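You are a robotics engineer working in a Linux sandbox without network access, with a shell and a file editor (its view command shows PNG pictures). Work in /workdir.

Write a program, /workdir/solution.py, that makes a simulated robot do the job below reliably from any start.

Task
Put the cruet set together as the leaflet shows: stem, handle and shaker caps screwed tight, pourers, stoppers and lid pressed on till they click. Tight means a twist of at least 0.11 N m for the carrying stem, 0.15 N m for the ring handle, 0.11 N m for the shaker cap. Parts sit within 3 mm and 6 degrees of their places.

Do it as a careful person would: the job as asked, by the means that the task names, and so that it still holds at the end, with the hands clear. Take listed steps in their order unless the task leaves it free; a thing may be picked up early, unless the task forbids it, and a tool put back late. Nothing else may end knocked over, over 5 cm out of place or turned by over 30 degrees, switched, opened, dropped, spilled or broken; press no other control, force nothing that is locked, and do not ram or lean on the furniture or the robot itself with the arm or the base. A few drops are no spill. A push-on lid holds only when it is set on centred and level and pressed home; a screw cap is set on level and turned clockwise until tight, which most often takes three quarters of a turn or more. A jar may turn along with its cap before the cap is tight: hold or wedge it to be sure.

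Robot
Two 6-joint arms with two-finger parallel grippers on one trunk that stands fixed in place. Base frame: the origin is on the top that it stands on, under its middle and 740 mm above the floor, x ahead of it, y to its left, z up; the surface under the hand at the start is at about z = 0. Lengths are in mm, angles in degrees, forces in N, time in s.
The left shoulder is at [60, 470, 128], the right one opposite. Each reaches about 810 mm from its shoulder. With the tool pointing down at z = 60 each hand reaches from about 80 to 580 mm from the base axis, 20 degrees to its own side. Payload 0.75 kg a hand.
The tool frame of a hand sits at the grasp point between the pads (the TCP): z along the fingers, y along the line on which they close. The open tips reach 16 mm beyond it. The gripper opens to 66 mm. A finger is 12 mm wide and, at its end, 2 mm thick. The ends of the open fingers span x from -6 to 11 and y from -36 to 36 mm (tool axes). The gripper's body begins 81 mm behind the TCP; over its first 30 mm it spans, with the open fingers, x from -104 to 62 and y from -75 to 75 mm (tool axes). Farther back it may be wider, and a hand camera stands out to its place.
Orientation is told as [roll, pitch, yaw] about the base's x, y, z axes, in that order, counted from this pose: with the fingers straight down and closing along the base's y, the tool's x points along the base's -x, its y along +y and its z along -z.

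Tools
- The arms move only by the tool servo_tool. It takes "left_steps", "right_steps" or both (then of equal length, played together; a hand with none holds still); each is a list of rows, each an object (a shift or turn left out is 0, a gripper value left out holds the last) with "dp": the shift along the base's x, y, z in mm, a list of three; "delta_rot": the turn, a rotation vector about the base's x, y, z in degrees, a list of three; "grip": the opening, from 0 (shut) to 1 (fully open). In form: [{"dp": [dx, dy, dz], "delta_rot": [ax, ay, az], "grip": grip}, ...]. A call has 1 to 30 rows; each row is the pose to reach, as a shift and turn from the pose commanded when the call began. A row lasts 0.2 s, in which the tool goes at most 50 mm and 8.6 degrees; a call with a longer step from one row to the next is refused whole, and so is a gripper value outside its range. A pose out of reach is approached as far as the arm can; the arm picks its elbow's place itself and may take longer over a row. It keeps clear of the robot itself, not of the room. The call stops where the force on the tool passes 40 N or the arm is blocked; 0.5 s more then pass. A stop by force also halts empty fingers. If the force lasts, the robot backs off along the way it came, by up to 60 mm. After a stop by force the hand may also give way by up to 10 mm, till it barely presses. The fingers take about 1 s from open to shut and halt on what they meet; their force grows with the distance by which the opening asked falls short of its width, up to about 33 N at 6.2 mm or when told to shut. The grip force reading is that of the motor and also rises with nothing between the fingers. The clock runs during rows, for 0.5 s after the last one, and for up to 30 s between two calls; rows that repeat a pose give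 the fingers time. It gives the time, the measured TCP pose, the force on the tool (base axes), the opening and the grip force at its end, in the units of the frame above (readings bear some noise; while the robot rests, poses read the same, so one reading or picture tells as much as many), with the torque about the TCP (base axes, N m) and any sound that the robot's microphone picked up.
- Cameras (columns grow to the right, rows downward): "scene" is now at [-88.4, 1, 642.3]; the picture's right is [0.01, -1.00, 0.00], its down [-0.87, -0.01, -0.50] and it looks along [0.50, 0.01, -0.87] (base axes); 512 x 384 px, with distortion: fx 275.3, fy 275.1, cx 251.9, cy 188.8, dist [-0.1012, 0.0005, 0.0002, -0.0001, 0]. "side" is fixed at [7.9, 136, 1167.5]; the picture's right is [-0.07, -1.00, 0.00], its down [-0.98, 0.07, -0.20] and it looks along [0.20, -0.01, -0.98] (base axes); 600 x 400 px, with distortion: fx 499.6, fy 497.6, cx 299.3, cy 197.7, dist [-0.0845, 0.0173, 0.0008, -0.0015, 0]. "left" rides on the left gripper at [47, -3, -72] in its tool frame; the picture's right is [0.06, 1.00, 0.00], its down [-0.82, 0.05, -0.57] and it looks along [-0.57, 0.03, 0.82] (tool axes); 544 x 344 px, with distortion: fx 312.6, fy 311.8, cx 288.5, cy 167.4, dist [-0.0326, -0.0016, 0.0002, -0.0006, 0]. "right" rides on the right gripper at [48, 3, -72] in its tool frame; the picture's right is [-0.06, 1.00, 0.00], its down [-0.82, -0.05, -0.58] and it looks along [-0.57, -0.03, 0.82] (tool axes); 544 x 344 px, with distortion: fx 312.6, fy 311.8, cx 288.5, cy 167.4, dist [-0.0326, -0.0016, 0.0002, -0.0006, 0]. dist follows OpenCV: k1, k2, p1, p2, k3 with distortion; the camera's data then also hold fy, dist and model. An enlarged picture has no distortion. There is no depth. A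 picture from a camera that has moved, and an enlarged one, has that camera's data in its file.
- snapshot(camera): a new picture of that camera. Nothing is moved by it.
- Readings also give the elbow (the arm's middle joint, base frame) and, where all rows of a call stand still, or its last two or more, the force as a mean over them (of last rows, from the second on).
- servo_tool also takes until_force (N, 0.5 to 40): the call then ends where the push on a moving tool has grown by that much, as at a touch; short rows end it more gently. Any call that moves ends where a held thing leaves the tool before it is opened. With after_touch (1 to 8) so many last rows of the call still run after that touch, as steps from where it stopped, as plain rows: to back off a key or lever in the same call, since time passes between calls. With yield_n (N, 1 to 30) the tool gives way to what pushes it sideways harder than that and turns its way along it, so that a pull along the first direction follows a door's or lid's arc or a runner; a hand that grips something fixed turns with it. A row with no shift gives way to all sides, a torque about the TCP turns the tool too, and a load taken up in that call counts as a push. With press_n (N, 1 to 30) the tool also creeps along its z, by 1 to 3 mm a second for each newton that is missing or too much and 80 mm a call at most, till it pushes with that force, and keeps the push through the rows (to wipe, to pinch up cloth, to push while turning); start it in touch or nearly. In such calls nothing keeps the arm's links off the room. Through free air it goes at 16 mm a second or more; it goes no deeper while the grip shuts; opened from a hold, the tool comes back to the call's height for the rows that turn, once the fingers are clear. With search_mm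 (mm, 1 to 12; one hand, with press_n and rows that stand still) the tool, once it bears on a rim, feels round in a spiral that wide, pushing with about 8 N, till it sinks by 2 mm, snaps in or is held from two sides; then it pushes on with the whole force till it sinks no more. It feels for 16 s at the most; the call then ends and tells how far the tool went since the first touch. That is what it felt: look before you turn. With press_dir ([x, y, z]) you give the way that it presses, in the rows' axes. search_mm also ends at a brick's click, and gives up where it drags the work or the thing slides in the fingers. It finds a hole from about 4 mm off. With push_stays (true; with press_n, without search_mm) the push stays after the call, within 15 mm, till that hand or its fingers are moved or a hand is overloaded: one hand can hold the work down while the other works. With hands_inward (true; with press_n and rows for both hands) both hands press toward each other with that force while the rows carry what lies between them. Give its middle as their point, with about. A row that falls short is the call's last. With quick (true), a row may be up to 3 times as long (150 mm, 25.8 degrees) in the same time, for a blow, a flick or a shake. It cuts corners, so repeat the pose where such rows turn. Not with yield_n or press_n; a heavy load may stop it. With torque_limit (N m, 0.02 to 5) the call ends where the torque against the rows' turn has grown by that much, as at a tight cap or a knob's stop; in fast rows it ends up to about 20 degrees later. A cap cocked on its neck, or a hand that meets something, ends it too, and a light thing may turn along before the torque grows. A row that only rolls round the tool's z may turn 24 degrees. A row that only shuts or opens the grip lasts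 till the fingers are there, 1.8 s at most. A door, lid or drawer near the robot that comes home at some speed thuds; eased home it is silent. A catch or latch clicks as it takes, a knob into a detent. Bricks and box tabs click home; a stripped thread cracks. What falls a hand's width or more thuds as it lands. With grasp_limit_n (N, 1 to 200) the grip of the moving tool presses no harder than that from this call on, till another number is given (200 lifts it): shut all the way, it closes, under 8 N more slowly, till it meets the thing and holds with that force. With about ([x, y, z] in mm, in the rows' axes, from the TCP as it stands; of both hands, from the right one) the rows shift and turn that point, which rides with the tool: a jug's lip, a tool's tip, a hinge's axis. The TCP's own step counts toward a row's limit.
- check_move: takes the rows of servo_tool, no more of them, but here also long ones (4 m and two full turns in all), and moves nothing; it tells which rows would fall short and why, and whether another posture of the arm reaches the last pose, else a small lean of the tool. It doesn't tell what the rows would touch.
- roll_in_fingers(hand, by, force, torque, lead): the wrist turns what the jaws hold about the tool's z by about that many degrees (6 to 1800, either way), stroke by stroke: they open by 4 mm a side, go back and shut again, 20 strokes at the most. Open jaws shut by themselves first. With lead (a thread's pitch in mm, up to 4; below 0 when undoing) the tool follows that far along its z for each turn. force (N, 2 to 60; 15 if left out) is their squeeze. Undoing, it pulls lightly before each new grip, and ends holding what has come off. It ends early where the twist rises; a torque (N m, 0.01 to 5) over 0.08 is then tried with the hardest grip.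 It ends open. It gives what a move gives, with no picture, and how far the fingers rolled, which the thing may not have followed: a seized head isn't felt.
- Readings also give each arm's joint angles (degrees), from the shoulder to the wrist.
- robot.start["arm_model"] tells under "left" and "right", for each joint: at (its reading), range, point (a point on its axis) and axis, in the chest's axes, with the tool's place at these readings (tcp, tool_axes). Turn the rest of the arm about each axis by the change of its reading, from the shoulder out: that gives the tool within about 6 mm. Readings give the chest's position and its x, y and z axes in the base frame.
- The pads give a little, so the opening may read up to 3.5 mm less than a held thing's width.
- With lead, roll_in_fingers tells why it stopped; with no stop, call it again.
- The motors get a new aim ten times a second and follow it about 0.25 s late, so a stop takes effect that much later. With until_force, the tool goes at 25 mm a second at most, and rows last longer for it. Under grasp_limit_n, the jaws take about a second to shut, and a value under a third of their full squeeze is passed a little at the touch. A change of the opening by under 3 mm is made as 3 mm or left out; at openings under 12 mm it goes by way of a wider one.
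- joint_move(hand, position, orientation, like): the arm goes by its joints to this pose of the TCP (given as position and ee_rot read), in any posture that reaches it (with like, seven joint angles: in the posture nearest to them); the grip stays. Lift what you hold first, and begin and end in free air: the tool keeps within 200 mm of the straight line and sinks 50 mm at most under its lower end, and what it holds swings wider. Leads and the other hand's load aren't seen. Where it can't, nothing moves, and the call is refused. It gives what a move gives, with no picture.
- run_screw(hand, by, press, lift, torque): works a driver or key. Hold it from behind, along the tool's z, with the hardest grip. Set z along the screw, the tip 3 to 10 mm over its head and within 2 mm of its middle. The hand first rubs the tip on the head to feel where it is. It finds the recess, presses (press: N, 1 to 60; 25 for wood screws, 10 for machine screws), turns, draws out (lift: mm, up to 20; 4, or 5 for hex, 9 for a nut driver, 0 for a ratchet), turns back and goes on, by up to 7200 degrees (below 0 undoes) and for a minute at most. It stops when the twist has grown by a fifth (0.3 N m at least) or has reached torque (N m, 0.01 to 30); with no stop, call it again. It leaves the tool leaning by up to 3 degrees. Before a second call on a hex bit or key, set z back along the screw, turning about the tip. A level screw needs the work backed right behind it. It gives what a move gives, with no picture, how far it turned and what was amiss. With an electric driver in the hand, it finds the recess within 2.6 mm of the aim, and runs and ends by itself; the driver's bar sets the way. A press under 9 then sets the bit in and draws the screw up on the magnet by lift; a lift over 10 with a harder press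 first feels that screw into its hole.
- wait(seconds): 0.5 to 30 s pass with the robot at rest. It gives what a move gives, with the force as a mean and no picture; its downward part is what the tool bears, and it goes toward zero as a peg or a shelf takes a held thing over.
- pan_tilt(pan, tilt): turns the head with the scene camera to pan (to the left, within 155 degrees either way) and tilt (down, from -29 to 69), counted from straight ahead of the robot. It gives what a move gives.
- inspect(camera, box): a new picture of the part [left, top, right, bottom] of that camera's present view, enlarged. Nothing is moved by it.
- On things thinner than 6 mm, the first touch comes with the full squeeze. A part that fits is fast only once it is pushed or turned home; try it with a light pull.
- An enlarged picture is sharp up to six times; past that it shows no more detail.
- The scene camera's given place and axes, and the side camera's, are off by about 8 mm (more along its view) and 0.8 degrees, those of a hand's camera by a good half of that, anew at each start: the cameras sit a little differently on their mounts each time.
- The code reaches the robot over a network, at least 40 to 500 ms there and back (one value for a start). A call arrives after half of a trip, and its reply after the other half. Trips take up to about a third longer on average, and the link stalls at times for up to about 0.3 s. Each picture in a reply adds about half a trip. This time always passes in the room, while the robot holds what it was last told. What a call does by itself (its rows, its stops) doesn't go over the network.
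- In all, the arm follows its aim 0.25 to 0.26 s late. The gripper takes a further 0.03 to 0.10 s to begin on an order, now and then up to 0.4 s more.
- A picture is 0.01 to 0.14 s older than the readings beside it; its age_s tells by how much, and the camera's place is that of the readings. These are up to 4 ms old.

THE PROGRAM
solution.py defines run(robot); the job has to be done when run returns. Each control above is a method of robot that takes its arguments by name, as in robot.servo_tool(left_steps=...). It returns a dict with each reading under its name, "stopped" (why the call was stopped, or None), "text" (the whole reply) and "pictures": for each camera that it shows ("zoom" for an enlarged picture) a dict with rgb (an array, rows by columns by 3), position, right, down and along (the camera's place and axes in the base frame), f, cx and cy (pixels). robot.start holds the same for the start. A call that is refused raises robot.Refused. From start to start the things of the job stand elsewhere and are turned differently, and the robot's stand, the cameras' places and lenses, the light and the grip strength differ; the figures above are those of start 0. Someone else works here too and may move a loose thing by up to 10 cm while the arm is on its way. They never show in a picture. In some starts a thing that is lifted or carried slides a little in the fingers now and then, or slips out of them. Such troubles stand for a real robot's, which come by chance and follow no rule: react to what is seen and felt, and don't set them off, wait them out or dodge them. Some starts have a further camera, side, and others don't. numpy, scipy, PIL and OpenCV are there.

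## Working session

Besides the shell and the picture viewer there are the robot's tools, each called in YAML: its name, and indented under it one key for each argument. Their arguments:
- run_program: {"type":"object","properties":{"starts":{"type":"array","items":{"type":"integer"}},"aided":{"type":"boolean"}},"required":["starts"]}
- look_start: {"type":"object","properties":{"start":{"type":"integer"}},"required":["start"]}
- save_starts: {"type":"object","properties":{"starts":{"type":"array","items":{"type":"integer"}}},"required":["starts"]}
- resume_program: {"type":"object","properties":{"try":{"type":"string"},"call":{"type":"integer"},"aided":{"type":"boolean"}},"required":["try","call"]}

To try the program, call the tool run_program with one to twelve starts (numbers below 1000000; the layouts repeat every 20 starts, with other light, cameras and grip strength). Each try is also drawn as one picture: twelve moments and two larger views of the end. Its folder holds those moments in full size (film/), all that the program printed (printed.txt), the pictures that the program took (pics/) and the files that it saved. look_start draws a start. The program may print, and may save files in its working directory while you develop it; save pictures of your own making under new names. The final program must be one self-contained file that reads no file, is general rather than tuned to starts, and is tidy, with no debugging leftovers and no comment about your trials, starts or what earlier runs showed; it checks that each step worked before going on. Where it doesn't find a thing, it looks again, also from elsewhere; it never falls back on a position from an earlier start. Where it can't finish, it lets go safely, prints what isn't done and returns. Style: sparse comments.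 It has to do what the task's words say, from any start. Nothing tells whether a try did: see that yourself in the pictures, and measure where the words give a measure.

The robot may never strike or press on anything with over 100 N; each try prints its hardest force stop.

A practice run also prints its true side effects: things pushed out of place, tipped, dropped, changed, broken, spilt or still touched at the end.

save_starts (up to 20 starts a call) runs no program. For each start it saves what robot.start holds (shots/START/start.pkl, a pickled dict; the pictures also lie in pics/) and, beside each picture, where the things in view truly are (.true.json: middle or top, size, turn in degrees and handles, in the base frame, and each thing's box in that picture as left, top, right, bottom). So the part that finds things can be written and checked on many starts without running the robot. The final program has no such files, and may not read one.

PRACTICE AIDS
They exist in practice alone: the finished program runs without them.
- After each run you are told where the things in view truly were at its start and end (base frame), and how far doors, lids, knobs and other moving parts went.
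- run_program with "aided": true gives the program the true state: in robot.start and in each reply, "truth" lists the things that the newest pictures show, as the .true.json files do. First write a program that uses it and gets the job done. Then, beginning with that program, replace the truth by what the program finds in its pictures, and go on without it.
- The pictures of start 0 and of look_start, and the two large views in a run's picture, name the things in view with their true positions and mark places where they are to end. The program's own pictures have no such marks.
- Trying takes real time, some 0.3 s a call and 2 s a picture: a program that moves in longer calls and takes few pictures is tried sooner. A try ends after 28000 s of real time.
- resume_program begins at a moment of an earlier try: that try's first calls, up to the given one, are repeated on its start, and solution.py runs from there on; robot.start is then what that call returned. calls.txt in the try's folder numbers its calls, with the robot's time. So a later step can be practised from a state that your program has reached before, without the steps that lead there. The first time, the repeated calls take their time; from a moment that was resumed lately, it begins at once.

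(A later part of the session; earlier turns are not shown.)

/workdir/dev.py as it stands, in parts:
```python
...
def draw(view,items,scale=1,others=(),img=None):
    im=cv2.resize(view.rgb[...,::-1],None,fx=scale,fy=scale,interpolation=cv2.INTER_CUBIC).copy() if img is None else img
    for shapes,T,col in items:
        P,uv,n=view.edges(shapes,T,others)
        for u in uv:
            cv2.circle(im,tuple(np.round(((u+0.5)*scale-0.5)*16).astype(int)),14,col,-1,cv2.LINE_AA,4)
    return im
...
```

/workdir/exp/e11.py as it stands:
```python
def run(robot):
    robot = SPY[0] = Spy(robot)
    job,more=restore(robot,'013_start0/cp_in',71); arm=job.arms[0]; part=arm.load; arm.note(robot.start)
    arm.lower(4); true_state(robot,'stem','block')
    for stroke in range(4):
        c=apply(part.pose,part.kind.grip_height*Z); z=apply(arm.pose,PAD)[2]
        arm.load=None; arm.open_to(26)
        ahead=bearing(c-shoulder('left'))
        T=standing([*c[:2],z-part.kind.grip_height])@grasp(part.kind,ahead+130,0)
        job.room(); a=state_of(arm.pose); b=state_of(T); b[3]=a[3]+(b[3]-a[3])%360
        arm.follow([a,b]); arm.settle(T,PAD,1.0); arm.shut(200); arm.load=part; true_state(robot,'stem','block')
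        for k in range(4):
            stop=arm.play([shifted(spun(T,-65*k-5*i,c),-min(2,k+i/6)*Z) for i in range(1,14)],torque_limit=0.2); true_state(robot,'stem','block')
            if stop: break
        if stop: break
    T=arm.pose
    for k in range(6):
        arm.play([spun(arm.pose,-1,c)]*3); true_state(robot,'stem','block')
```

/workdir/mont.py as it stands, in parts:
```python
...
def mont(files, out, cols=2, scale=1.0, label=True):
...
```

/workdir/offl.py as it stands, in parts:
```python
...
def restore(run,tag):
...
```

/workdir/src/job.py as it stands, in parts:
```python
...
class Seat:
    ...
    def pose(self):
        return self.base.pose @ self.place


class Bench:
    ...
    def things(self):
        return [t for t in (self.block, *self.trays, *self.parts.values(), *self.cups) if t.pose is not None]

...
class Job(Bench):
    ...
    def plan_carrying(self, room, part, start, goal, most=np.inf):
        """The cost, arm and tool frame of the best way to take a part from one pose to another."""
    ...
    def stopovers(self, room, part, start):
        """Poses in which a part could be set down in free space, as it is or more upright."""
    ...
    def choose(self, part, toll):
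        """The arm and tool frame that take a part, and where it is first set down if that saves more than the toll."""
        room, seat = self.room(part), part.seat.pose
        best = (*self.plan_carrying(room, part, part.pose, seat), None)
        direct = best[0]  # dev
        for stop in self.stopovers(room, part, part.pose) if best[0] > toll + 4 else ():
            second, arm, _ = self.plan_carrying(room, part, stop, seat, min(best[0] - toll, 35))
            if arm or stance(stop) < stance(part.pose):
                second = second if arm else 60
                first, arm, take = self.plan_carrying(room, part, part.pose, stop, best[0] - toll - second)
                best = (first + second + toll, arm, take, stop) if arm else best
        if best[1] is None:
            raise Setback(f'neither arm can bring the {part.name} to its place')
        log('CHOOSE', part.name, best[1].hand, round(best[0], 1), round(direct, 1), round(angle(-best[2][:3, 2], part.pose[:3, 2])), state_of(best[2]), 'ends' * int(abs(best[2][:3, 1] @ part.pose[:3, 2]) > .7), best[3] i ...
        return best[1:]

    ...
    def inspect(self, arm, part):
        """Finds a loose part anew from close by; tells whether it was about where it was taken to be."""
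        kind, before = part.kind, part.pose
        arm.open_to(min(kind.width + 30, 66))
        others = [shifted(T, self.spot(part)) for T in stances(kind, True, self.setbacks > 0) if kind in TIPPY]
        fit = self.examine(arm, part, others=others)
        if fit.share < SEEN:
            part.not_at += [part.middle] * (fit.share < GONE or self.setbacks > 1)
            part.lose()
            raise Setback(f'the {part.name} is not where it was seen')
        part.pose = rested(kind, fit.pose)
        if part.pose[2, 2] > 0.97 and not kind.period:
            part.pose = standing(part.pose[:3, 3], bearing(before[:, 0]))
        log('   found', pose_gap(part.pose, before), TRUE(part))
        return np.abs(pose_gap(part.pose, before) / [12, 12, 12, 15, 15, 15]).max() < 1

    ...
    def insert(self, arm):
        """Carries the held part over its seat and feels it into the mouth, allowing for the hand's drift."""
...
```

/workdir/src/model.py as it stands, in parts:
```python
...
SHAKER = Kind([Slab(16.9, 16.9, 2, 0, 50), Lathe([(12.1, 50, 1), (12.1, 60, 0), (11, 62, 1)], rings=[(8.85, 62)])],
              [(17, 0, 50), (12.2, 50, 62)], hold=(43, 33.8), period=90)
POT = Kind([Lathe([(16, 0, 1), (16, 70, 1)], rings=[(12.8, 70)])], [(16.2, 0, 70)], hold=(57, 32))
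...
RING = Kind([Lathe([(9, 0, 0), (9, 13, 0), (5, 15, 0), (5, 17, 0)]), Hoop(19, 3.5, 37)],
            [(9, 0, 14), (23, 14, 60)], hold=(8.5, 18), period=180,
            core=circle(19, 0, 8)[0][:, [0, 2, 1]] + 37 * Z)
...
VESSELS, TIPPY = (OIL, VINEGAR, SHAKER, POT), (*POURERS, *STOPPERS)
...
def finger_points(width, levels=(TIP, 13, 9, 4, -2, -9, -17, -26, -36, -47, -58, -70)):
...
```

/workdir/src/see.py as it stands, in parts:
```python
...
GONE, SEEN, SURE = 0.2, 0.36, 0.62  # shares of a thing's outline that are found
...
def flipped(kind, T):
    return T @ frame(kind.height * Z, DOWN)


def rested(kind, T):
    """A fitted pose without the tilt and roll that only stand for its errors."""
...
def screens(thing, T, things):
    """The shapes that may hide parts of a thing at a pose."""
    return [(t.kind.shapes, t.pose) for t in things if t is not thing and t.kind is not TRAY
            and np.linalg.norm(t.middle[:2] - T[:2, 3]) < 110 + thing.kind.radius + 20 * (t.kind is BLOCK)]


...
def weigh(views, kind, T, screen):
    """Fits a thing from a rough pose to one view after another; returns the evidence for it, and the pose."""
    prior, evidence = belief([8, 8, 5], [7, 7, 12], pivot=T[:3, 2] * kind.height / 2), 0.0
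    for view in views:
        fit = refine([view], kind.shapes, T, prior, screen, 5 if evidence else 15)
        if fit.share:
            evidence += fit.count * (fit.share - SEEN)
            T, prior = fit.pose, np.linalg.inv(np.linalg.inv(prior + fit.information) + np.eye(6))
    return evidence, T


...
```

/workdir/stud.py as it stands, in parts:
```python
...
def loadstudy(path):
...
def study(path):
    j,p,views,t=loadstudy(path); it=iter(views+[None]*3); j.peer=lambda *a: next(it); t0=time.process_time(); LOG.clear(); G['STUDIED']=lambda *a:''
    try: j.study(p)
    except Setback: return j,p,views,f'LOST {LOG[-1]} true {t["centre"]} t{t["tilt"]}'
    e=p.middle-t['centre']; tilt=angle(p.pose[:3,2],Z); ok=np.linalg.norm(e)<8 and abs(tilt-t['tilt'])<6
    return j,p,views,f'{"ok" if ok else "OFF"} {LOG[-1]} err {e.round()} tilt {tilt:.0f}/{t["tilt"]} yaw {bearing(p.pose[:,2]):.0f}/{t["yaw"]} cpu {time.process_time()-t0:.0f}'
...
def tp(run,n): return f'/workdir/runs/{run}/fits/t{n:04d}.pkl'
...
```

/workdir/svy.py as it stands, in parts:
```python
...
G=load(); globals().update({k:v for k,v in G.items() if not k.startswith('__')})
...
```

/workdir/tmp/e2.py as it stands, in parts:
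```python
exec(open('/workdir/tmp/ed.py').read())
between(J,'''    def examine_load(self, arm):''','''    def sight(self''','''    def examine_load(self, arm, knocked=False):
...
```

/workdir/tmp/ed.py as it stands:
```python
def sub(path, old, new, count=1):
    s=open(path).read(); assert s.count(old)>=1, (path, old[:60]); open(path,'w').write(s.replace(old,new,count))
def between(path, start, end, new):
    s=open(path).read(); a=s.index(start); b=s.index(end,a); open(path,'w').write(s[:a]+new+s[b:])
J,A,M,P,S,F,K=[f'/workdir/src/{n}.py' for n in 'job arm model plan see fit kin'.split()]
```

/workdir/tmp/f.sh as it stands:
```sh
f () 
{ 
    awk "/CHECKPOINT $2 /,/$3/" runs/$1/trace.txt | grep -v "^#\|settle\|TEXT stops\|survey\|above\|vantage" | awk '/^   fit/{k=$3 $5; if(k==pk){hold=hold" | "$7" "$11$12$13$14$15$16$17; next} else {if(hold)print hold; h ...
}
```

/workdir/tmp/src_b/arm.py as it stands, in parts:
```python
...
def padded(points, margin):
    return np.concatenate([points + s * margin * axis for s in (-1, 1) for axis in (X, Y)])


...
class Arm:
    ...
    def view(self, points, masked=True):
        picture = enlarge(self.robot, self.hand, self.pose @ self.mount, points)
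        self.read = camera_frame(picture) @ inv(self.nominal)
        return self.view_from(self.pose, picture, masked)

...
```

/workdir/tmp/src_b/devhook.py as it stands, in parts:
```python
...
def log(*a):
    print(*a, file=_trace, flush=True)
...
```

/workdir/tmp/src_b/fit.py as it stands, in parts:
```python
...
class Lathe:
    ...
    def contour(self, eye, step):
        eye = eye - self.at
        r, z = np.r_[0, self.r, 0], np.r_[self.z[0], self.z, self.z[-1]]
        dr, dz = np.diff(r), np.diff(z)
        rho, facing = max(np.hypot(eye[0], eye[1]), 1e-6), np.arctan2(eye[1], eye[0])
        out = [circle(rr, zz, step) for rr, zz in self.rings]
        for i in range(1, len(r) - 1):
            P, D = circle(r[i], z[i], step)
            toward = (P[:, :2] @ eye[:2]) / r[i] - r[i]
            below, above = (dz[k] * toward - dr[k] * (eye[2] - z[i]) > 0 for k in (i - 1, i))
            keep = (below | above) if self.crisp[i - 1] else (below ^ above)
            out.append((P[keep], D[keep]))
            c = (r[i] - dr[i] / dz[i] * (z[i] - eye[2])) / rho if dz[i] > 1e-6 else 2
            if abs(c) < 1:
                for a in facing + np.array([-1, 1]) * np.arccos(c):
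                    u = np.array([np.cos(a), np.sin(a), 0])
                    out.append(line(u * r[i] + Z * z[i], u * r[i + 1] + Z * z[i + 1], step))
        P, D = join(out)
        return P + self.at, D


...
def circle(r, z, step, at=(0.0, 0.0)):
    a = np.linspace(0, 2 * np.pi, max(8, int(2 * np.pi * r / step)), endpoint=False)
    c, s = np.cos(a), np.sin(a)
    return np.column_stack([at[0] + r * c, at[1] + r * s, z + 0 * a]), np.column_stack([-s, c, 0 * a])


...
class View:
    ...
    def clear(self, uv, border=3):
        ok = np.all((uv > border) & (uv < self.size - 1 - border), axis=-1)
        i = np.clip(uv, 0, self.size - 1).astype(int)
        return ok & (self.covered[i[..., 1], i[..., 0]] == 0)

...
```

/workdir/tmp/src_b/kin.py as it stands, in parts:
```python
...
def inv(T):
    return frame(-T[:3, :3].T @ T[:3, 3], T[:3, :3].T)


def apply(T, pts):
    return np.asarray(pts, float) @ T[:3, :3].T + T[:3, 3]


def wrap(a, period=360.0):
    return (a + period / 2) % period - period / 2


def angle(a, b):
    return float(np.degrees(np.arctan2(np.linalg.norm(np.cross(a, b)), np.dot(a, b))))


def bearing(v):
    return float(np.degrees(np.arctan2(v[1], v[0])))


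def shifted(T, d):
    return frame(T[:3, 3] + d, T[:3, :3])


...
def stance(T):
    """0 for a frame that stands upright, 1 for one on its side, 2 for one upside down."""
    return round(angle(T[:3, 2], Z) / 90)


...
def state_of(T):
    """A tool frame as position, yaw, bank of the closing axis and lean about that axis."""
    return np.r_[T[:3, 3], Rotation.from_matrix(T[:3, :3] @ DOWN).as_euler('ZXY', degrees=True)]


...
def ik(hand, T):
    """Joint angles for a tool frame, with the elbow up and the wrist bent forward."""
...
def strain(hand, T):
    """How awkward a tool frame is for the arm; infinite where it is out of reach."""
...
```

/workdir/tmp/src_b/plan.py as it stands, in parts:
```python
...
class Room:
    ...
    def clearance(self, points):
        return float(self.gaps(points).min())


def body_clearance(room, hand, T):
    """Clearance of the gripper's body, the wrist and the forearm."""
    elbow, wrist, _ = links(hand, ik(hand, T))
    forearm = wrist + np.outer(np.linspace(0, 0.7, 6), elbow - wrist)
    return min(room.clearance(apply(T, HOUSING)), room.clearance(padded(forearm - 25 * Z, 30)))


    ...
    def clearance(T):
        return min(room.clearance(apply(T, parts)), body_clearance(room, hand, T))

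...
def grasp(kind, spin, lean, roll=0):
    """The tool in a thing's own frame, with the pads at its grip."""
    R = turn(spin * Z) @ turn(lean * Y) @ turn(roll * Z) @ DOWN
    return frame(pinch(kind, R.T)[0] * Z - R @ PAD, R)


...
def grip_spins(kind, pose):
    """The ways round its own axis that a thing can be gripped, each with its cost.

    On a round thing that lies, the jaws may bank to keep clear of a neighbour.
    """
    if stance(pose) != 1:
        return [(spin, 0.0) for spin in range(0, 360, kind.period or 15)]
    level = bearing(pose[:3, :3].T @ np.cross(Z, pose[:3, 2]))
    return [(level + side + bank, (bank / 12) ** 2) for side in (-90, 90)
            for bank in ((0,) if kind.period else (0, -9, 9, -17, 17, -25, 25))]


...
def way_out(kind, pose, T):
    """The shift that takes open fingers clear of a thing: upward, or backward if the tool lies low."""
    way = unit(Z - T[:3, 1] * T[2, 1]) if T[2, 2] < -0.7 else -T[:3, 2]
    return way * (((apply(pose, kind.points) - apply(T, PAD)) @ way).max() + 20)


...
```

View /workdir/tmp/a.png

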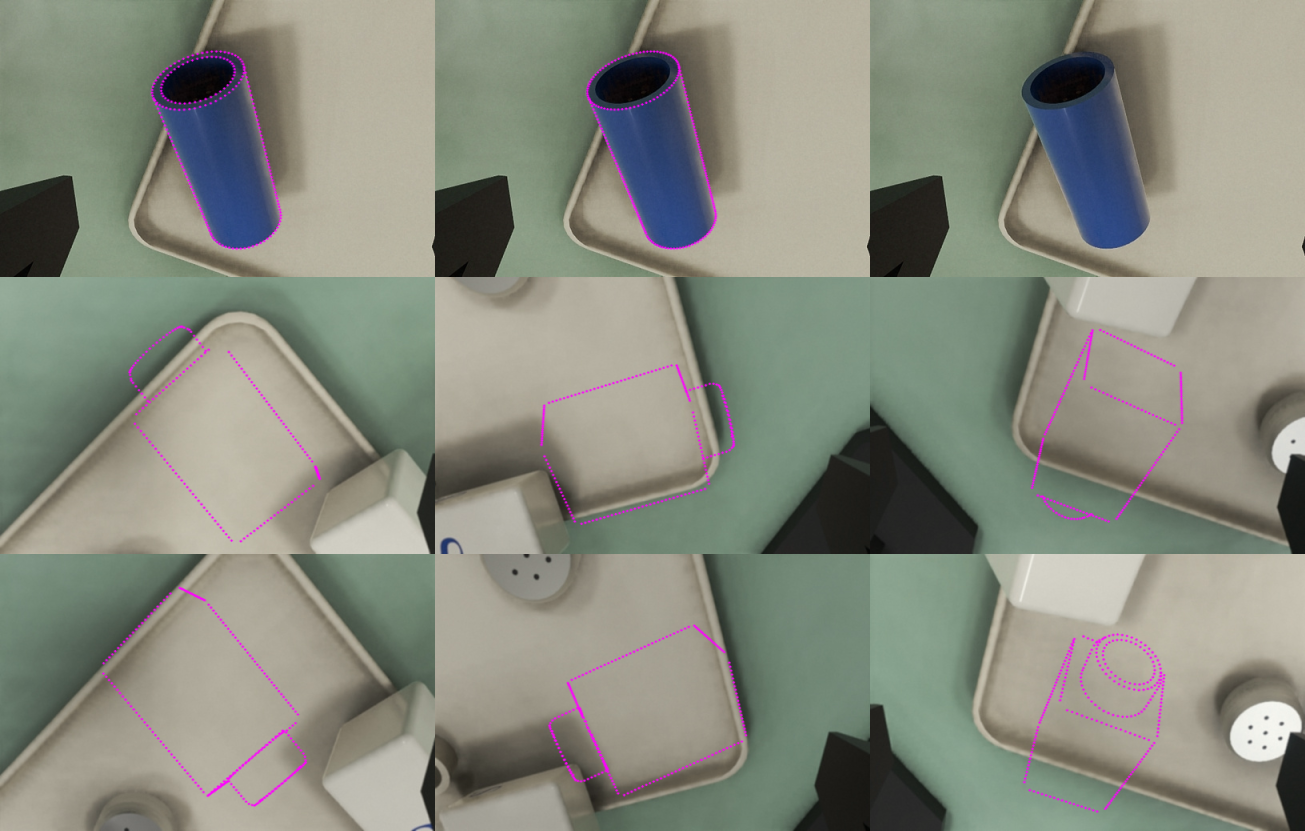

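```bash
cd /workdir; python3 - <<'E'
exec(open('/workdir/tmp/ed.py').read())
sub(S,"""            evidence += fit.count * (fit.share - SEEN)
""","""            evidence += (fit.share - SEEN) * fit.count * (inv(view.camera) @ fit.pose)[2, 3] / 200
""")
sub(J,"""        part.pose = rested(kind, fit.pose)
        if part.pose[2, 2] > 0.97 and not kind.period:""","""        T = fit.pose
        if part.held_before and kind not in TIPPY:
            views, screen = [arm.view(padded(apply(T, kind.points), 8))], screens(part, T, self.things())
            ends = [weigh(views, kind, U, screen)[0] for U in (T, flipped(kind, T))]
            log('   ends', ends)
            T = flipped(kind, T) if ends[1] > ends[0] + 4 else T
        part.pose = rested(kind, T)
        if part.pose[2, 2] > 0.97 and not kind.period:""")
E
python3 build.py src/devhook.py >/dev/null; python3 - <<'E'
import sys; sys.path.insert(0,'/workdir')
from stud import *
import glob
G['scrutinise']=lambda views,kind,poses,screen: max((weigh(views,kind,T,screen) for T in poses),key=lambda f:f[0])
for run,n in (('031_start1000',1236),('031_start1003',1368),('031_start1009',1928),('031_start1016',1209)):
    j,p,views,text=study(tp(run,n)); print(text)
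    print([[round(weigh([v],POT,T,())[0]) for v in views] for T in (p.pose,flipped(POT,p.pose))])
E
```

```text
ok STUDY pot  285 80  err [ 1. -3. -2.] tilt 80/82 yaw 125/-137.0 cpu 11
[[110, 85, 92], [83, 87, 120]]
ok STUDY pot  254 90  err [ 5. -2.  1.] tilt 90/90 yaw -162/-73.0 cpu 11
[[88, 58, 107], [116, 58, 82]]
ok STUDY pot  226 89  err [6. 4. 0.] tilt 89/90 yaw 34/123.0 cpu 13
[[70, 63, 92], [70, 88, 48]]
ok STUDY pot  317 1  err [ 4. -1.  1.] tilt 0/0 yaw 0/-101.0 cpu 10
[[112, 102, 106], [81, 71, 78]]
```

```bash
cd /workdir; python3 - <<'E'
exec(open('/workdir/tmp/ed.py').read())
sub(F,"""        out = [circle(rr, zz, step) for rr, zz in self.rings]
""","""        out = [circle(rr, zz, step) for rr, zz in self.rings if z[0] < zz < z[-1] or abs(eye[2] - zz) > 0.3 * rho]
""")
E
python3 build.py src/devhook.py >/dev/null; python3 - <<'E'
import sys; sys.path.insert(0,'/workdir')
from stud import *
import glob
G['scrutinise']=lambda views,kind,poses,screen: max((weigh(views,kind,T,screen) for T in poses),key=lambda f:f[0])
for run,n in (('031_start1000',1236),('031_start1003',1368),('031_start1009',1928),('031_start1016',1209)):
    j,p,views,text=study(tp(run,n)); print(text)
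    print([[round(weigh([v],POT,T,())[0]) for v in views] for T in (p.pose,flipped(POT,p.pose))])
    print([round(angle(v.camera[:3,3]-p.middle,p.pose[:3,2])) for v in views],[round(angle(v.camera[:3,3]-p.middle,Z)) for v in views])
E
```

```text
ok STUDY pot  283 80  err [ 1. -3. -2.] tilt 80/82 yaw 125/-137.0 cpu 11
[[110, 85, 92], [83, 87, 92]]
[51, 86, 101] [31, 30, 31]
ok STUDY pot  228 90  err [ 5. -2.  1.] tilt 90/90 yaw -162/-73.0 cpu 10
[[92, 58, 92], [91, 58, 82]]
[102, 94, 81] [31, 4, 13]
ok STUDY pot  199 92  err [6. 4. 1.] tilt 92/90 yaw -146/123.0 cpu 12
[[70, 64, 48], [70, 63, 48]]
[91, 77, 116] [26, 16, 27]
ok STUDY pot  317 1  err [ 4. -1.  1.] tilt 0/0 yaw 0/-101.0 cpu 11
[[112, 102, 106], [81, 71, 78]]
[31, 31, 31] [31, 31, 31]
```

```bash
cd /workdir; python3 - <<'E'
exec(open('/workdir/tmp/ed.py').read())
sub(F,"abs(eye[2] - zz) > 0.3 * rho]","abs(eye[2] - zz) > 0.2 * rho]")
sub(P,"""    level = bearing(pose[:3, :3].T @ np.cross(Z, pose[:3, 2]))
    return [(level + side + bank, (bank / 12) ** 2) for side in (-90, 90)
            for bank in ((0,) if kind.period else (0, -9, 9, -17, 17, -25, 25))]""","""    level = bearing(pose[:3, :3].T @ np.cross(Z, pose[:3, 2]))
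    banks = [-wrap(level, 90)] if kind is SHAKER else [0] if kind is RING else [0, -9, 9, -17, 17, -25, 25]
    return [(level + side + bank, (bank / 12) ** 2) for side in (-90, 90) for bank in banks]""")
E
python3 build.py src/devhook.py >/dev/null; cat offl.py; . tmp/f.sh; f 031_start1016 pepper_shaker 'CHECKPOINT salt_cap' 200 | grep -v 'seek\|survey\|^ *fit' | head -20;  f 031_start1009 pepper_shaker 'CHECKPOINT pepper_cap' 200 | grep -v 'seek\|survey\|^ *fit' | head -40
```

```text
"""offline: restore(run, tag) gives a Job from a checkpoint"""
from svy import *
def restore(run,tag):
    class R:
        start=pickle.load(open('/workdir/shots/0/start.pkl','rb'))
    job=Job(R()); S=pickle.load(open(f'/workdir/runs/{run}/cp_{tag}.pkl','rb')); get=lambda n: n and job.parts.get(n,job.block)
    for t,T in zip((job.block,*job.trays,*job.cups),S['flat']): t.pose=T
    for n,s in S['parts'].items(): p=job.parts[n]; p.pose,p.base,p.place,p.turned,p.snapped,p.done,p.held_before=s[0],get(s[1]),*(s+s[-1:])[2:7]
    for a,s in zip(job.arms,S['arms']): a.offsets,a.mount,a.nominal=s[:3]
    return job
CHECKPOINT pepper_shaker call 911 t 1675.3
SURVEY call 918 t 1681.2 cpu 2.7 unknown [] off [('oil cruet', '<oil cruet 211,-20 z13-118 y-176 t0 err [ 5.  -0.7 -0.5]>'), ('oil pourer', '<oil pourer 211,-20 z106-143 y97 t0 err [ 5.  -0.7 -0.3]>')
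CHOOSE pepper shaker right 1.7 1.7 15 [ 218.1 -362.3   58.5    4.2    0.    15. ]  False
   found [-3.   1.6 -0.5  0.   0.  -1.9] <pepper shaker 207,-360 z4-66 y-88 t0 err [ 3.4 -1.1 -0.7]>
DROP pepper shaker 5 [ 255.5 -313.    59.6]
SETBACK the pepper shaker has slipped out of the fingers
SURVEY call 941 t 1712.2 cpu 6.6 unknown [] off [('oil cruet', '<oil cruet 211,-20 z13-118 y-176 t0 err [ 5.  -0.7 -0.5]>'), ('oil pourer', '<oil pourer 211,-20 z106-143 y97 t0 err [ 5.  -0.7 -0.3]>')
STUDY pepper shaker call 949 views [1, 1, 1] 268 74 <pepper shaker 210,-393 z4-53 y-88 t75 err [ 3.1 -1.8 -2.1]>
SETBACK neither arm can bring the pepper shaker to its place
SURVEY call 956 t 1759.2 cpu 2.7 unknown [] off [('oil cruet', '<oil cruet 211,-20 z13-118 y-176 t0 err [ 5.  -0.7 -0.5]>'), ('oil pourer', '<oil pourer 211,-20 z106-143 y97 t0 err [ 5.  -0.7 -0.3]>')
STUDY pepper shaker call 963 views [1, 1, 1] 292 75 <pepper shaker 210,-393 z4-53 y-88 t75 err [ 3.1 -1.9 -1.9]>
SETBACK neither arm can bring the pepper shaker to its place
SURVEY call 970 t 1800.6 cpu 2.7 unknown [] off [('oil cruet', '<oil cruet 211,-20 z13-118 y-176 t0 err [ 5.  -0.7 -0.5]>'), ('oil pourer', '<oil pourer 211,-20 z106-143 y97 t0 err [ 5.  -0.7 -0.3]>')
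STUDY pepper shaker call 977 views [1, 1, 1] 284 75 <pepper shaker 210,-393 z4-53 y-88 t75 err [ 2.8 -2.  -1.8]>
SETBACK neither arm can bring the pepper shaker to its place
SURVEY call 984 t 1841.3 cpu 2.6 unknown [] off [('oil cruet', '<oil cruet 211,-20 z13-118 y-176 t0 err [ 5.  -0.7 -0.5]>'), ('oil pourer', '<oil pourer 211,-20 z106-143 y97 t0 err [ 5.  -0.7 -0.3]>')
STUDY pepper shaker call 991 views [1, 1, 1] 291 75 <pepper shaker 210,-393 z4-53 y-88 t75 err [ 2.9 -1.9 -1.8]>
SETBACK neither arm can bring the pepper shaker to its place
SURVEY call 998 t 1881.4 cpu 2.6 unknown [] off [('oil cruet', '<oil cruet 211,-20 z13-118 y-176 t0 err [ 5.  -0.7 -0.5]>'), ('oil pourer', '<oil pourer 211,-20 z106-143 y97 t0 err [ 5.  -0.7 -0.3]>')
STUDY pepper shaker call 1005 views [1, 1, 1] 291 75 <pepper shaker 210,-393 z4-53 y-88 t75 err [ 2.7 -1.6 -2. ]>
CHECKPOINT pepper_shaker call 975 t 2550.1
SURVEY call 981 t 2550.1 cpu 2.5 unknown [] off [('block', '<block 243,-18 z0-46 y3 t0 err [7.3 1.8 0. ]>'), ('stem', '<stem 241,18 z35-165 y100 t0 err [7.4 1.7 0. ]>'), ('oil cruet', '<oil cruet 180,
CHOOSE pepper shaker right 1.4 1.4 15 [ 222.4 -311.3   58.5   -0.6    0.    15. ]  False
   found [-5.6  1.7  0.9  0.   0.  -0.3] <pepper shaker 208,-311 z4-66 y-91 t0 err [4.1 1.5 0.7]>
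DROP pepper shaker 8 [ 296.3 -167.5   66. ]
SETBACK the pepper shaker has slipped out of the fingers
SURVEY call 1004 t 2594.1 cpu 5.7 unknown [] off [('block', '<block 243,-18 z0-46 y3 t0 err [7.3 1.8 0. ]>'), ('stem', '<stem 241,18 z35-165 y100 t0 err [7.4 1.7 0. ]>'), ('oil cruet', '<oil cruet 180
STUDY pepper shaker call 1012 views [1, 1, 1] 315 68 <pepper shaker 277,-296 z3-59 y-176 t71 err [ 4.2 -0.1 -0.1]>
CHOOSE pepper shaker right 12.5 12.5 48 [ 281.6 -313.    46.4  -88.5    0.    20.5]  False
   found [ 0.2  3.1  1.4  3.8  0.1 -0.1] <pepper shaker 277,-296 z3-59 y-176 t71 err [ 4.4  2.3 -0.7]>
   aim [0. 0. 0.] [0. 0. 0.] [320.5 -44.5  14.2]
   peck -2.5 [-0.3  1.3 23. ] mouth 22.0
   aim [ 0.6 -0.7  0. ] [-0.3  0.5  0. ] [320.5 -44.5  14.2]
   peck -24.0 [-1.5  2.   2.3] mouth 22.0
   seated pepper shaker pecks 2 [ 0.6 -0.7] [-1.   1.4  2.3] [ 0. -0.  1.]
   placed pepper shaker 0.7 [-1.7  0.3  0.5] <pepper shaker 311,-48 z13-75 y1 t0 err [7.3 3.7 1.6]> <block 243,-18 z0-46 y3 t0 err [10.1  3.5  0. ]>
CHECKPOINT pepper_cap call 1050 t 2706.4
```

```bash
cd /workdir; cat > tmp/x.py <<'E'
import sys; sys.path.insert(0,'/workdir')
from stud import *
from offl import restore
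G['scrutinise']=lambda views,kind,poses,screen: max((weigh(views,kind,T,screen) for T in poses),key=lambda f:f[0])
j,p,views,text=study(tp('031_start1016',963)); print(text)
job=restore('031_start1016','pepper_shaker'); part=job.parts['pepper shaker']; part.pose=p.pose; part.held_before=True
room=job.room(part); arm=job.arms[1]
print(part.pose.round(2))
for lean in range(20,140,10):
  for sgn in (1,-1):
    for spin,c in grip_spins(SHAKER,part.pose):
        T=part.pose@grasp(SHAKER,spin,sgn*lean)
        if T[2,2]<-0.2:
            print(sgn*lean,round(spin),state_of(T)[3:].round(),ik('right',T).round(),round(strain('right',T),1),round(strain('right',shifted(T,way_out(SHAKER,part.pose,T))),1),round(body_clearance(room,'right',T)),round(room.clearance(apply(T,finger_points(43)))))
E
python3 - < tmp/x.py
```

```text
ok STUDY pepper shaker  314 75  err [ 3. -2. -2.] tilt 75/75 yaw -86/-88.0 cpu 15
[[   1.     -0.02    0.06  211.16]
 [   0.06    0.26   -0.96 -365.06]
 [   0.      0.96    0.26   17.91]
 [   0.      0.      0.      1.  ]]
20 90 [ 94.   0. -55.] [ -33.    2.  153.   43.   71. -159.] 1.7 1.1 -15 4
-20 -90 [-86.   0.  55.] [-34.   3. 153.  43.  71.  20.] 0.7 0.2 -15 8
30 90 [ 94.   0. -45.] [ -27.   -7.  155.   41.   66. -149.] 1.6 0.9 -15 5
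-30 -90 [-86.   0.  45.] [-28.  -7. 154.  41.  66.  30.] 0.9 0.6 -15 7
40 90 [ 94.   0. -35.] [ -19.  -16.  155.   37.   61. -137.] 1.3 0.7 -15 6
-40 -90 [-86.   0.  35.] [-20. -15. 155.  37.  61.  42.] 1.0 0.5 -15 7
50 90 [ 94.   0. -25.] [  -8.  -22.  155.   30.   56. -121.] 1.1 0.5 -15 8
-50 -90 [-86.   0.  25.] [ -9. -22. 155.  29.  56.  58.] 1.1 0.5 -15 8
60 90 [ 94.   0. -15.] [   4.  -25.  155.   19.   52. -101.] 1.0 0.4 -15 8
-60 -90 [-86.   0.  15.] [  3. -25. 155.  19.  52.  78.] 1.0 0.4 -15 8
70 90 [94.  0. -5.] [ 17. -26. 153.   6.  51. -80.] 0.8 0.3 -14 8
-70 -90 [-86.   0.   5.] [ 16. -26. 153.   6.  51.  99.] 0.8 0.3 -15 8
80 90 [94.  0.  5.] [ 29. -23. 151.  -6.  54. -61.] 0.6 0.2 -10 8
-80 -90 [-86.   0.  -5.] [ 28. -23. 151.  -6.  54. 118.] 0.6 0.2 -11 8
90 90 [94.  0. 15.] [ 39. -17. 149. -15.  58. -46.] 0.3 0.1 -2 8
-90 -90 [-86.   0. -15.] [ 38. -18. 149. -15.  58. 133.] 0.6 0.2 -4 7
100 90 [94.  0. 25.] [ 46. -11. 146. -20.  64. -35.] 0.2 0.0 7 7
-100 -90 [-86.   0. -25.] [ 46. -11. 146. -21.  64. 144.] 0.6 0.4 6 6
110 90 [94.  0. 35.] [ 52.  -3. 143. -24.  70. -27.] 0.0 0.0 18 7
-110 -90 [-86.   0. -35.] [ 52.  -4. 143. -24.  70. 152.] 0.8 0.6 17 5
120 90 [94.  0. 45.] [ 56.   5. 140. -27.  76. -21.] 0.0 0.0 3 7
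-120 -90 [-86.   0. -45.] [ 56.   4. 140. -27.  76. 158.] 0.9 0.8 17 5
130 90 [94.  0. 55.] [ 59.  13. 137. -28.  82. -17.] 0.0 0.0 -10 8
-130 -90 [-86.   0. -55.] [ 59.  12. 137. -28.  82. 163.] 1.9 1.0 1 4
```

```bash
cd /workdir; python3 - <<'E'
s=open('/workdir/tmp/x.py').read()
s=s[:s.index('print(part.pose.round')]+'''
job.setbacks=1
n=0
for stop in job.stopovers(room,part,part.pose):
    second,a,_=job.plan_carrying(room,part,stop,part.seat.pose,35)
    first,b,take=job.plan_carrying(room,part,part.pose,stop)
    print(stop[:3,3].round(),stop[:3,2].round(1),round(second,1),a and a.hand,round(first,1),b and b.hand); n+=1
    if n>40: break
'''
open('/workdir/tmp/x.py','w').write(s)
E
python3 - < tmp/x.py
```

```text
ok STUDY pepper shaker  314 75  err [ 3. -2. -2.] tilt 75/75 yaw -86/-88.0 cpu 15
[ 260. -320.    4.] [0. 0. 1.] 4.5 right inf None
[ 260. -320.    4.] [0. 0. 1.] 3.1 right inf None
[ 260. -320.    4.] [0. 0. 1.] 4.1 right inf None
[69.  0. 17.] [1. 0. 0.] 35 None inf None
[104. -31.  17.] [-0.1  1.   0. ] 35 None inf None
[125. -18.  17.] [-0.8  0.6  0. ] 35 None inf None
[130.   7.  17.] [-1.  -0.2  0. ] 35 None 21.9 right
[115.  27.  17.] [-0.5 -0.9  0. ] 35 None 13.4 right
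[89. 29. 17.] [ 0.3 -0.9  0. ] 21.9 right inf None
[100.   0.   0.] [0. 0. 1.] 35 None inf None
[100.   0.   0.] [0. 0. 1.] 5.0 right inf None
[100.   0.   0.] [0. 0. 1.] 20.0 right inf None
[369.  20.  17.] [1. 0. 0.] 35 None inf None
[379.  -3.  17.] [0.7 0.7 0. ] 35 None inf None
[425.   2.  17.] [-0.8  0.6  0. ] 35 None inf None
[430.  27.  17.] [-1.  -0.2  0. ] 35 None inf None
[415.  47.  17.] [-0.5 -0.9  0. ] 35 None inf None
[389.  49.  17.] [ 0.3 -0.9  0. ] 35 None inf None
[371.  31.  17.] [ 0.9 -0.4  0. ] 35 None inf None
[400.  20.   0.] [0. 0. 1.] 15.3 right inf None
[400.  20.   0.] [0. 0. 1.] 35 None inf None
[400.  20.   0.] [0. 0. 1.] 9.1 right inf None
[240. 120.   4.] [0. 0. 1.] 35 None inf None
[240. 120.   4.] [0. 0. 1.] 8.8 right inf None
[240. 120.   4.] [0. 0. 1.] 35 None inf None
[ 149. -160.   17.] [1. 0. 0.] 35 None 41.7 right
[ 180. -160.    0.] [0. 0. 1.] 4.0 right inf None
[ 180. -160.    0.] [0. 0. 1.] 4.0 right inf None
[ 180. -160.    0.] [0. 0. 1.] 4.0 right inf None
[269. 400.  17.] [1. 0. 0.] 35 None inf None
[279. 377.  17.] [0.7 0.7 0. ] 35 None inf None
[304. 369.  17.] [-0.1  1.   0. ] 35 None inf None
[325. 382.  17.] [-0.8  0.6  0. ] 35 None inf None
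[330. 407.  17.] [-1.  -0.2  0. ] 35 None inf None
[315. 427.  17.] [-0.5 -0.9  0. ] 35 None inf None
[289. 429.  17.] [ 0.3 -0.9  0. ] 35 None inf None
[271. 411.  17.] [ 0.9 -0.4  0. ] 35 None inf None
[300. 400.   0.] [0. 0. 1.] 35 None inf None
[300. 400.   0.] [0. 0. 1.] 35 None inf None
[300. 400.   0.] [0. 0. 1.] 35 None inf None
[ 309. -360.   21.] [1. 0. 0.] 35 None 6.3 right
```

```bash
cd /workdir; python3 - <<'E'
exec(open('/workdir/tmp/ed.py').read())
sub(J,"""            if arm or stance(stop) < stance(part.pose):
                second = second if arm else 60
""","""            if arm or stance(part.pose):
                second = second if arm else 60 if stance(stop) < stance(part.pose) else 90
""")
s=open('/workdir/tmp/x.py').read()
s=s[:s.index('n=0\n')]+'''
toll=9
for k in range(4):
    t0=time.process_time(); LOG.clear()
    arm,take,stop=job.choose(part,toll); print(LOG[-1],time.process_time()-t0)
    if stop is None: break
    part.pose=stop; toll+=8
'''
open('/workdir/tmp/x.py','w').write(s)
E
python3 - < tmp/x.py
```

```text
ok STUDY pepper shaker  314 75  err [ 3. -2. -2.] tilt 75/75 yaw -86/-88.0 cpu 14
CHOOSE pepper shaker right 105.3 inf 110 [ 213.28 -398.06   38.54   93.67    0.     35.35]  (array([ 309., -360.,   21.]), array([1., 0., 0.])) 4.058669898999998
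CHOOSE pepper shaker right 57.6 inf 75 [ 353.76 -360.     33.37  180.      0.    -15.  ]  (array([89.23, 29.07, 17.  ]), array([ 0.35, -0.94,  0.  ])) 4.089765906
CHOOSE pepper shaker right 21.0 21.0 53 [106.34 -17.13  27.81 110.32   0.   -37.  ]  False 0.06941809299999946
```

```bash
cd /workdir; F='lid|stopper|pourer|salt cap|1000.*pepper|1003.*shaker|1016.*salt|vinegar cruet|1016.*stem|1016.*ring'; (python3 stud.py 0 2 "$F" > tmp/s0.txt 2>&1 &); python3 stud.py 1 2 "$F" > tmp/s1.txt 2>&1; sleep 45; sort tmp/s0.txt tmp/s1.txt | cut -c1-150 | awk '{print}' > tmp/s.txt; wc -l tmp/s.txt
```

```text
Still running in the background as job /tmp/bash_jobs.1000/175f7e85788f (pid 12880).
```

```bash
cd /workdir; sort tmp/s0.txt tmp/s1.txt | cut -c1-150 > tmp/s.txt; grep -c ' ok ' tmp/s.txt; grep -v ' ok ' tmp/s.txt; grep 'lid\|1016.*stem\|1016.*oil pourer' tmp/s.txt | cut -c1-100; cat src/arm.py
```

```text
41
031 1016 0413 OFF STUDY oil pourer  21 16  err [ 6.  1. -3.] tilt 16/63 yaw -159/-44.0 cpu 33
031 1000 1328 ok STUDY lid  181 1  err [-2. -2. -1.] tilt 0/0 yaw 0/-91.0 cpu 34
031 1000 1742 ok STUDY lid  180 1  err [-1. -2. -1.] tilt 0/0 yaw 0/-61.0 cpu 35
031 1000 2347 ok STUDY lid  180 1  err [-1. -2. -1.] tilt 0/0 yaw 0/47.0 cpu 38
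031 1003 1460 ok STUDY lid  182 2  err [ 3.  1. -0.] tilt 0/2 yaw 0/-76.0 cpu 37
031 1003 1831 ok STUDY lid  184 0  err [ 2.  0. -1.] tilt 0/0 yaw 0/-34.0 cpu 34
031 1003 2446 ok STUDY lid  183 1  err [ 2. -1. -1.] tilt 0/0 yaw 0/168.0 cpu 40
031 1009 1993 ok STUDY lid  264 153  err [6. 1. 1.] tilt 153/154 yaw -91/117.0 cpu 33
031 1009 2175 ok STUDY lid  316 179  err [ 6.  2. -0.] tilt 180/180 yaw 77/37.0 cpu 26
031 1016 0087 ok STUDY stem  272 98  err [ 5. -1. -1.] tilt 98/98 yaw -130/148.0 cpu 40
031 1016 0413 OFF STUDY oil pourer  21 16  err [ 6.  1. -3.] tilt 16/63 yaw -159/-44.0 cpu 33
031 1016 0427 ok STUDY oil pourer  271 63  err [ 3. -0. -2.] tilt 63/63 yaw -158/-44.0 cpu 32
031 1016 1277 ok STUDY lid  185 95  err [ 3. -2. -1.] tilt 95/94 yaw -34/-133.0 cpu 28


# ---------------------------------------------------------------- cameras and arms

class Setback(Exception):
    """A step did not work out and has to be begun again."""


def enlarge(robot, name, camera, points):
    """A picture of the part of a camera's view that holds the given points."""
    lens = robot.start['pictures'][name]
    size = np.array(lens['rgb'].shape[1::-1], float)
    c = apply(inv(camera), points)
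    xy = np.clip(c[:, :2] / np.maximum(c[:, 2:], 10), -1.1, 1.1)
    uv = xy * (1 + lens['dist'][0] * (xy ** 2).sum(1, keepdims=True)) * lens['f'] + [lens['cx'], lens['cy']]
    low, high = np.clip(uv.min(0), 0, size), np.clip(uv.max(0), 0, size)
    half = size / 2 * np.clip(max((high - low) / size), 0.35, 1)
    centre = np.clip((low + high) / 2, half, size - half)
    box = np.clip(np.round(np.r_[centre - half, centre + half]), 0, np.r_[size, size])
    return robot.inspect(camera=name, box=[int(b) for b in box])['pictures']['zoom']


def padded(points, margin):
    return np.concatenate([points + s * margin * axis for s in (-1, 1) for axis in (X, Y)])


def between(hand, a, b, stride, swing):
    """Tool frames along the line from one set of joint angles (left out) to another, in steps no longer than given."""
    rough = [fk(hand, q) for q in np.linspace(a, b, 6)]
    gaps = np.array([pose_gap(T, U) for T, U in zip(rough, rough[1:])]).reshape(-1, 2, 3)
    n = int(5 * (np.linalg.norm(gaps, axis=2) / [stride, swing]).max()) + 1
    return [fk(hand, q) for q in np.linspace(a, b, n + 1)[1:]]


class Arm:
    """One arm. Its poses are true ones: the readings, corrected by the calibrated joint offsets.

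    The joints sag under the arm's weight and lag in friction, and the commanded pose, aim, allows for both:
    drive tells from -1 to 1 which way each joint is being moved, and trim is the sag learnt on the spot.
    """

    GIVE = np.array([0.3, 0.18, 0.18, 0.5, 0.5, 0.5])  # degrees for each N m

    def __init__(self, robot, hand):
        self.robot, self.hand = robot, hand
        self.offsets, self.drive, self.trim = np.zeros((3, 6))
        self.load = self.in_hand = None
        self.heard = set()
        self.note({**robot.start, 'text': ''})
        self.aim, self.adrift = self.aim_for(self.pose), True
        self.nominal = self.mount = inv(self.read) @ camera_frame(robot.start['pictures'][hand])

    def note(self, reply):
        self.reply, self.read = reply, read_pose(reply, self.hand)
        self.width, self.joints = reply[self.hand + '_width'], ik(self.hand, self.read)
        self.heard.update(sound for sound in ('snap', 'click', 'crack') if sound in reply['text'])
        if self.load:
            self.load.pose = self.pose @ self.in_hand

    @property
    def pose(self):
        return fk(self.hand, ik(self.hand, self.read) + self.offsets)

    def aim_for(self, T, force=0.0):
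        """The next command on a path: it brings the tool to a frame, where it bears down with a force."""
        q, reach = ik(self.hand, T), np.linalg.norm(span(self.hand, T)[:2])
        levers = np.array([(fk(self.hand, q + 0.01 * e) - fk(self.hand, q))[2, 3] for e in np.eye(6)]) if force else 0
        q = q - self.offsets - self.GIVE * force * levers / np.radians(0.01) / 1000
        self.drive, self.joints = np.clip(self.drive + (q - self.joints) / 0.04, -1, 1), q
        sag, lag = [0, 0.0023 * reach, 0.57, 0, 0, 0], [0.23, 0.0012 * reach, 0.35, 0.11, 0.06, 0.25]
        return fk(self.hand, q - self.trim - sag + self.drive * lag)

    def anchor(self):
        """Sets the command anew in free air, since a stop leaves it unknown."""
        if self.adrift:
            aim = self.aim_for(self.pose)
            rot = Rotation.from_matrix(aim[:3, :3] @ DOWN).as_euler('xyz', degrees=True)
            try:
                self.note(self.robot.joint_move(hand=self.hand, position=aim[:3, 3].tolist(), orientation=rot.tolist(),
                                                like=list(self.reply[self.hand + '_joint angles'])))
                self.aim, self.adrift = aim, False
            except self.robot.Refused:
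                pass

    def send(self, rows, **options):
        self.note(self.robot.servo_tool(**{self.hand + '_steps': rows}, **options))
        short = 'out of reach' in self.reply['text']
        if self.reply['stopped'] or short:
            self.aim, self.adrift = self.read, True
        if self.load and self.width < self.load.kind.width - 7:
            lost, self.load = self.load, None
            lost.lose()
            raise Setback(f'the {lost.name} has slipped out of the fingers')
        if short:
            raise Setback(f'the {self.hand} arm has fallen short')
        return self.reply['stopped']

    def command(self, aims, **options):
        """Runs through commanded frames; tells why it stopped early, if it did."""
        path = [self.aim]
        for T in aims:
            last, gap = path[-1], pose_gap(T, path[-1])
            n = int(max(np.linalg.norm(gap[:3]) / 45, np.linalg.norm(gap[3:]) / 8.2)) + 1
            path += [step_pose(last, gap * k / n) for k in range(1, n + 1)]
        for part in np.array_split(path[1:], 1 + (len(path) - 2) // 30):
            gaps = [pose_gap(T, self.aim).tolist() for T in part]
            self.aim = part[-1]
            if self.send([{'dp': g[:3], 'delta_rot': g[3:]} for g in gaps], **options):
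                return self.reply['stopped']
        return None

    def play(self, poses, **options):
        return self.command([self.aim_for(T) for T in poses], **options)

    def follow(self, postures):
        """Moves through free air along a path of joint angles, starting and ending gently."""
        path, self.trim = [fk(self.hand, postures[0])], np.zeros(6)
        path += [T for a, b in zip(postures, postures[1:]) for T in between(self.hand, a, b, 38.0, 7.5)]
        first, last = (step_pose(T, pose_gap(U, T) / 2) for T, U in (path[:2], path[-2:]))
        if self.play([first, *path[1:-1], last, path[-1], path[-1]]):
            raise Setback(f'the {self.hand} arm was stopped on its way')

    def glide(self, a, b, stride=4.0):
        """Moves straight from one tool frame to a nearby one."""
        gap = pose_gap(b, a)
        n = int(max(np.linalg.norm(gap[:3]) / stride, np.linalg.norm(gap[3:]) / 6)) + 1
        if self.play([step_pose(a, gap * min(k, n) / n) for k in range(1, n + 2)]):
            raise Setback(f'the {self.hand} hand was stopped')

    def settle(self, T, point, gaps=(), way=Z, within=0.7):
        """Brings a point of the tool to where it lies at T, by way of halts at gaps before it; returns the miss."""
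        here = self.pose
        for k, gap in enumerate((*gaps, 0, 0, 0, 0)):
            goal = shifted(T, gap * way)
            self.glide(here, goal, stride=4 + gap / 4 + np.linalg.norm((goal - here)[:3, 3]) / 8)
            here, miss = goal, apply(self.pose, point) - apply(goal, point)
            log('   settle', k, gap, miss)
            near = np.linalg.norm(miss * [1, 1, 0.5]) < within * (1 + 0.25 * (k - len(gaps)))
            if not gap and (near or (k and miss @ way > 4)):
                break
            error = wrap(ik(self.hand, self.pose) - ik(self.hand, goal))
            self.trim = np.clip(self.trim + (0.5 if k else 0.85) * error, -1.2, 1.2)
        return miss

    @property
    def twist(self):
        """The torque against a clockwise turn, with the wrist's own friction in it."""
        return -self.read[:3, 2] @ self.reply[self.hand + '_torque']

    def open_to(self, width):
        if abs(width - self.width) > 2:
            self.send([{'grip': float(np.clip(width / 66.0, 0, 1))}], grasp_limit_n=200)

    def shut(self):
        self.send([{'grip': 0.0}] * 3, grasp_limit_n=200)

    def view_from(self, tool, picture, masked=True):
        """The view that a picture gives with the tool at a frame, but for what the fingers cover."""
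        view, pts = View(picture, tool @ self.mount), finger_points(self.width, (TIP, -10, -50))
        for finger in (pts[pts[:, 1] >= 0], pts[pts[:, 1] <= 0]) if masked else ():
            uv = np.clip(view.project(apply(tool, finger)), -9000, 9000)
            cv2.fillConvexPoly(view.covered, cv2.convexHull(uv.astype(np.int32)), 1)
        view.covered = cv2.dilate(view.covered, np.ones((2 * int(view.f / 150) + 1,) * 2, np.uint8))
        return view

    def view(self, points, masked=True):
        picture = enlarge(self.robot, self.hand, self.pose @ self.mount, points)
        self.read = camera_frame(picture) @ inv(self.nominal)
        return self.view_from(self.pose, picture, masked)

    @property
    def outer_points(self):
        """Points on the fingers and on what they hold, in the tool's frame."""
        fingers = finger_points(self.width)
        return np.r_[fingers, apply(self.in_hand, self.load.kind.points)] if self.load else fingers

    def find_mount(self):
        """Finds where the camera really sits from the fingers in its picture."""
        for width in (40, 30, 52):
            self.open_to(width)
            tool = self.pose
            view = self.view(apply(tool, padded(finger_points(self.width, (TIP, -15)), 6)), masked=False)
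            view.camera = self.nominal
            starts = [frame(d * self.nominal[:3, 2]) for d in range(-24, 25, 4)]
            fit = best_of(*(refine([view], [Fingers(self.width)], np.eye(4), belief(8, 0.5), search=14, start=T)
                            for T in starts))
            if fit.share > 0.8:
                self.mount = inv(fit.pose) @ self.nominal
                return
        raise Setback(f'the {self.hand} camera does not show its fingers')
```

```bash
cd /workdir; python3 - <<'E'
import sys; sys.path.insert(0,'/workdir')
from stud import *
ims=[]
j,p,views,t=loadstudy(tp('031_start1016',413)); print(p.middle,t['centre'],p.pose[:3,2])
for v in views: ims.append(draw(v,[(p.kind.shapes,p.pose,(255,0,255))]))
j,p,views,t=loadstudy(tp('031_start1016',427)); print(p.middle,t['centre'],p.pose[:3,2])
for v in views: ims.append(draw(v,[(p.kind.shapes,p.pose,(255,0,255))]))
mont(ims,'/workdir/tmp/a.png',3,0.6)
E
grep -h ' ok ' tmp/s.txt | awk '{print $(NF-12), $(NF-11)}' | head -0; grep -ho 'STUDY [a-z ]* [0-9]* ' tmp/s.txt | awk '{print $NF}' | sort -n | head -8 | xargs
```

```text
[365.9  177.5   20.14] [388.0, 190.0, 19.0] [-0.8  -0.35  0.48]
[390.08 189.35  20.1 ] [388.0, 190.0, 19.0] [-0.81 -0.33  0.48]
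21 142 142 148 152 153 156 157
```

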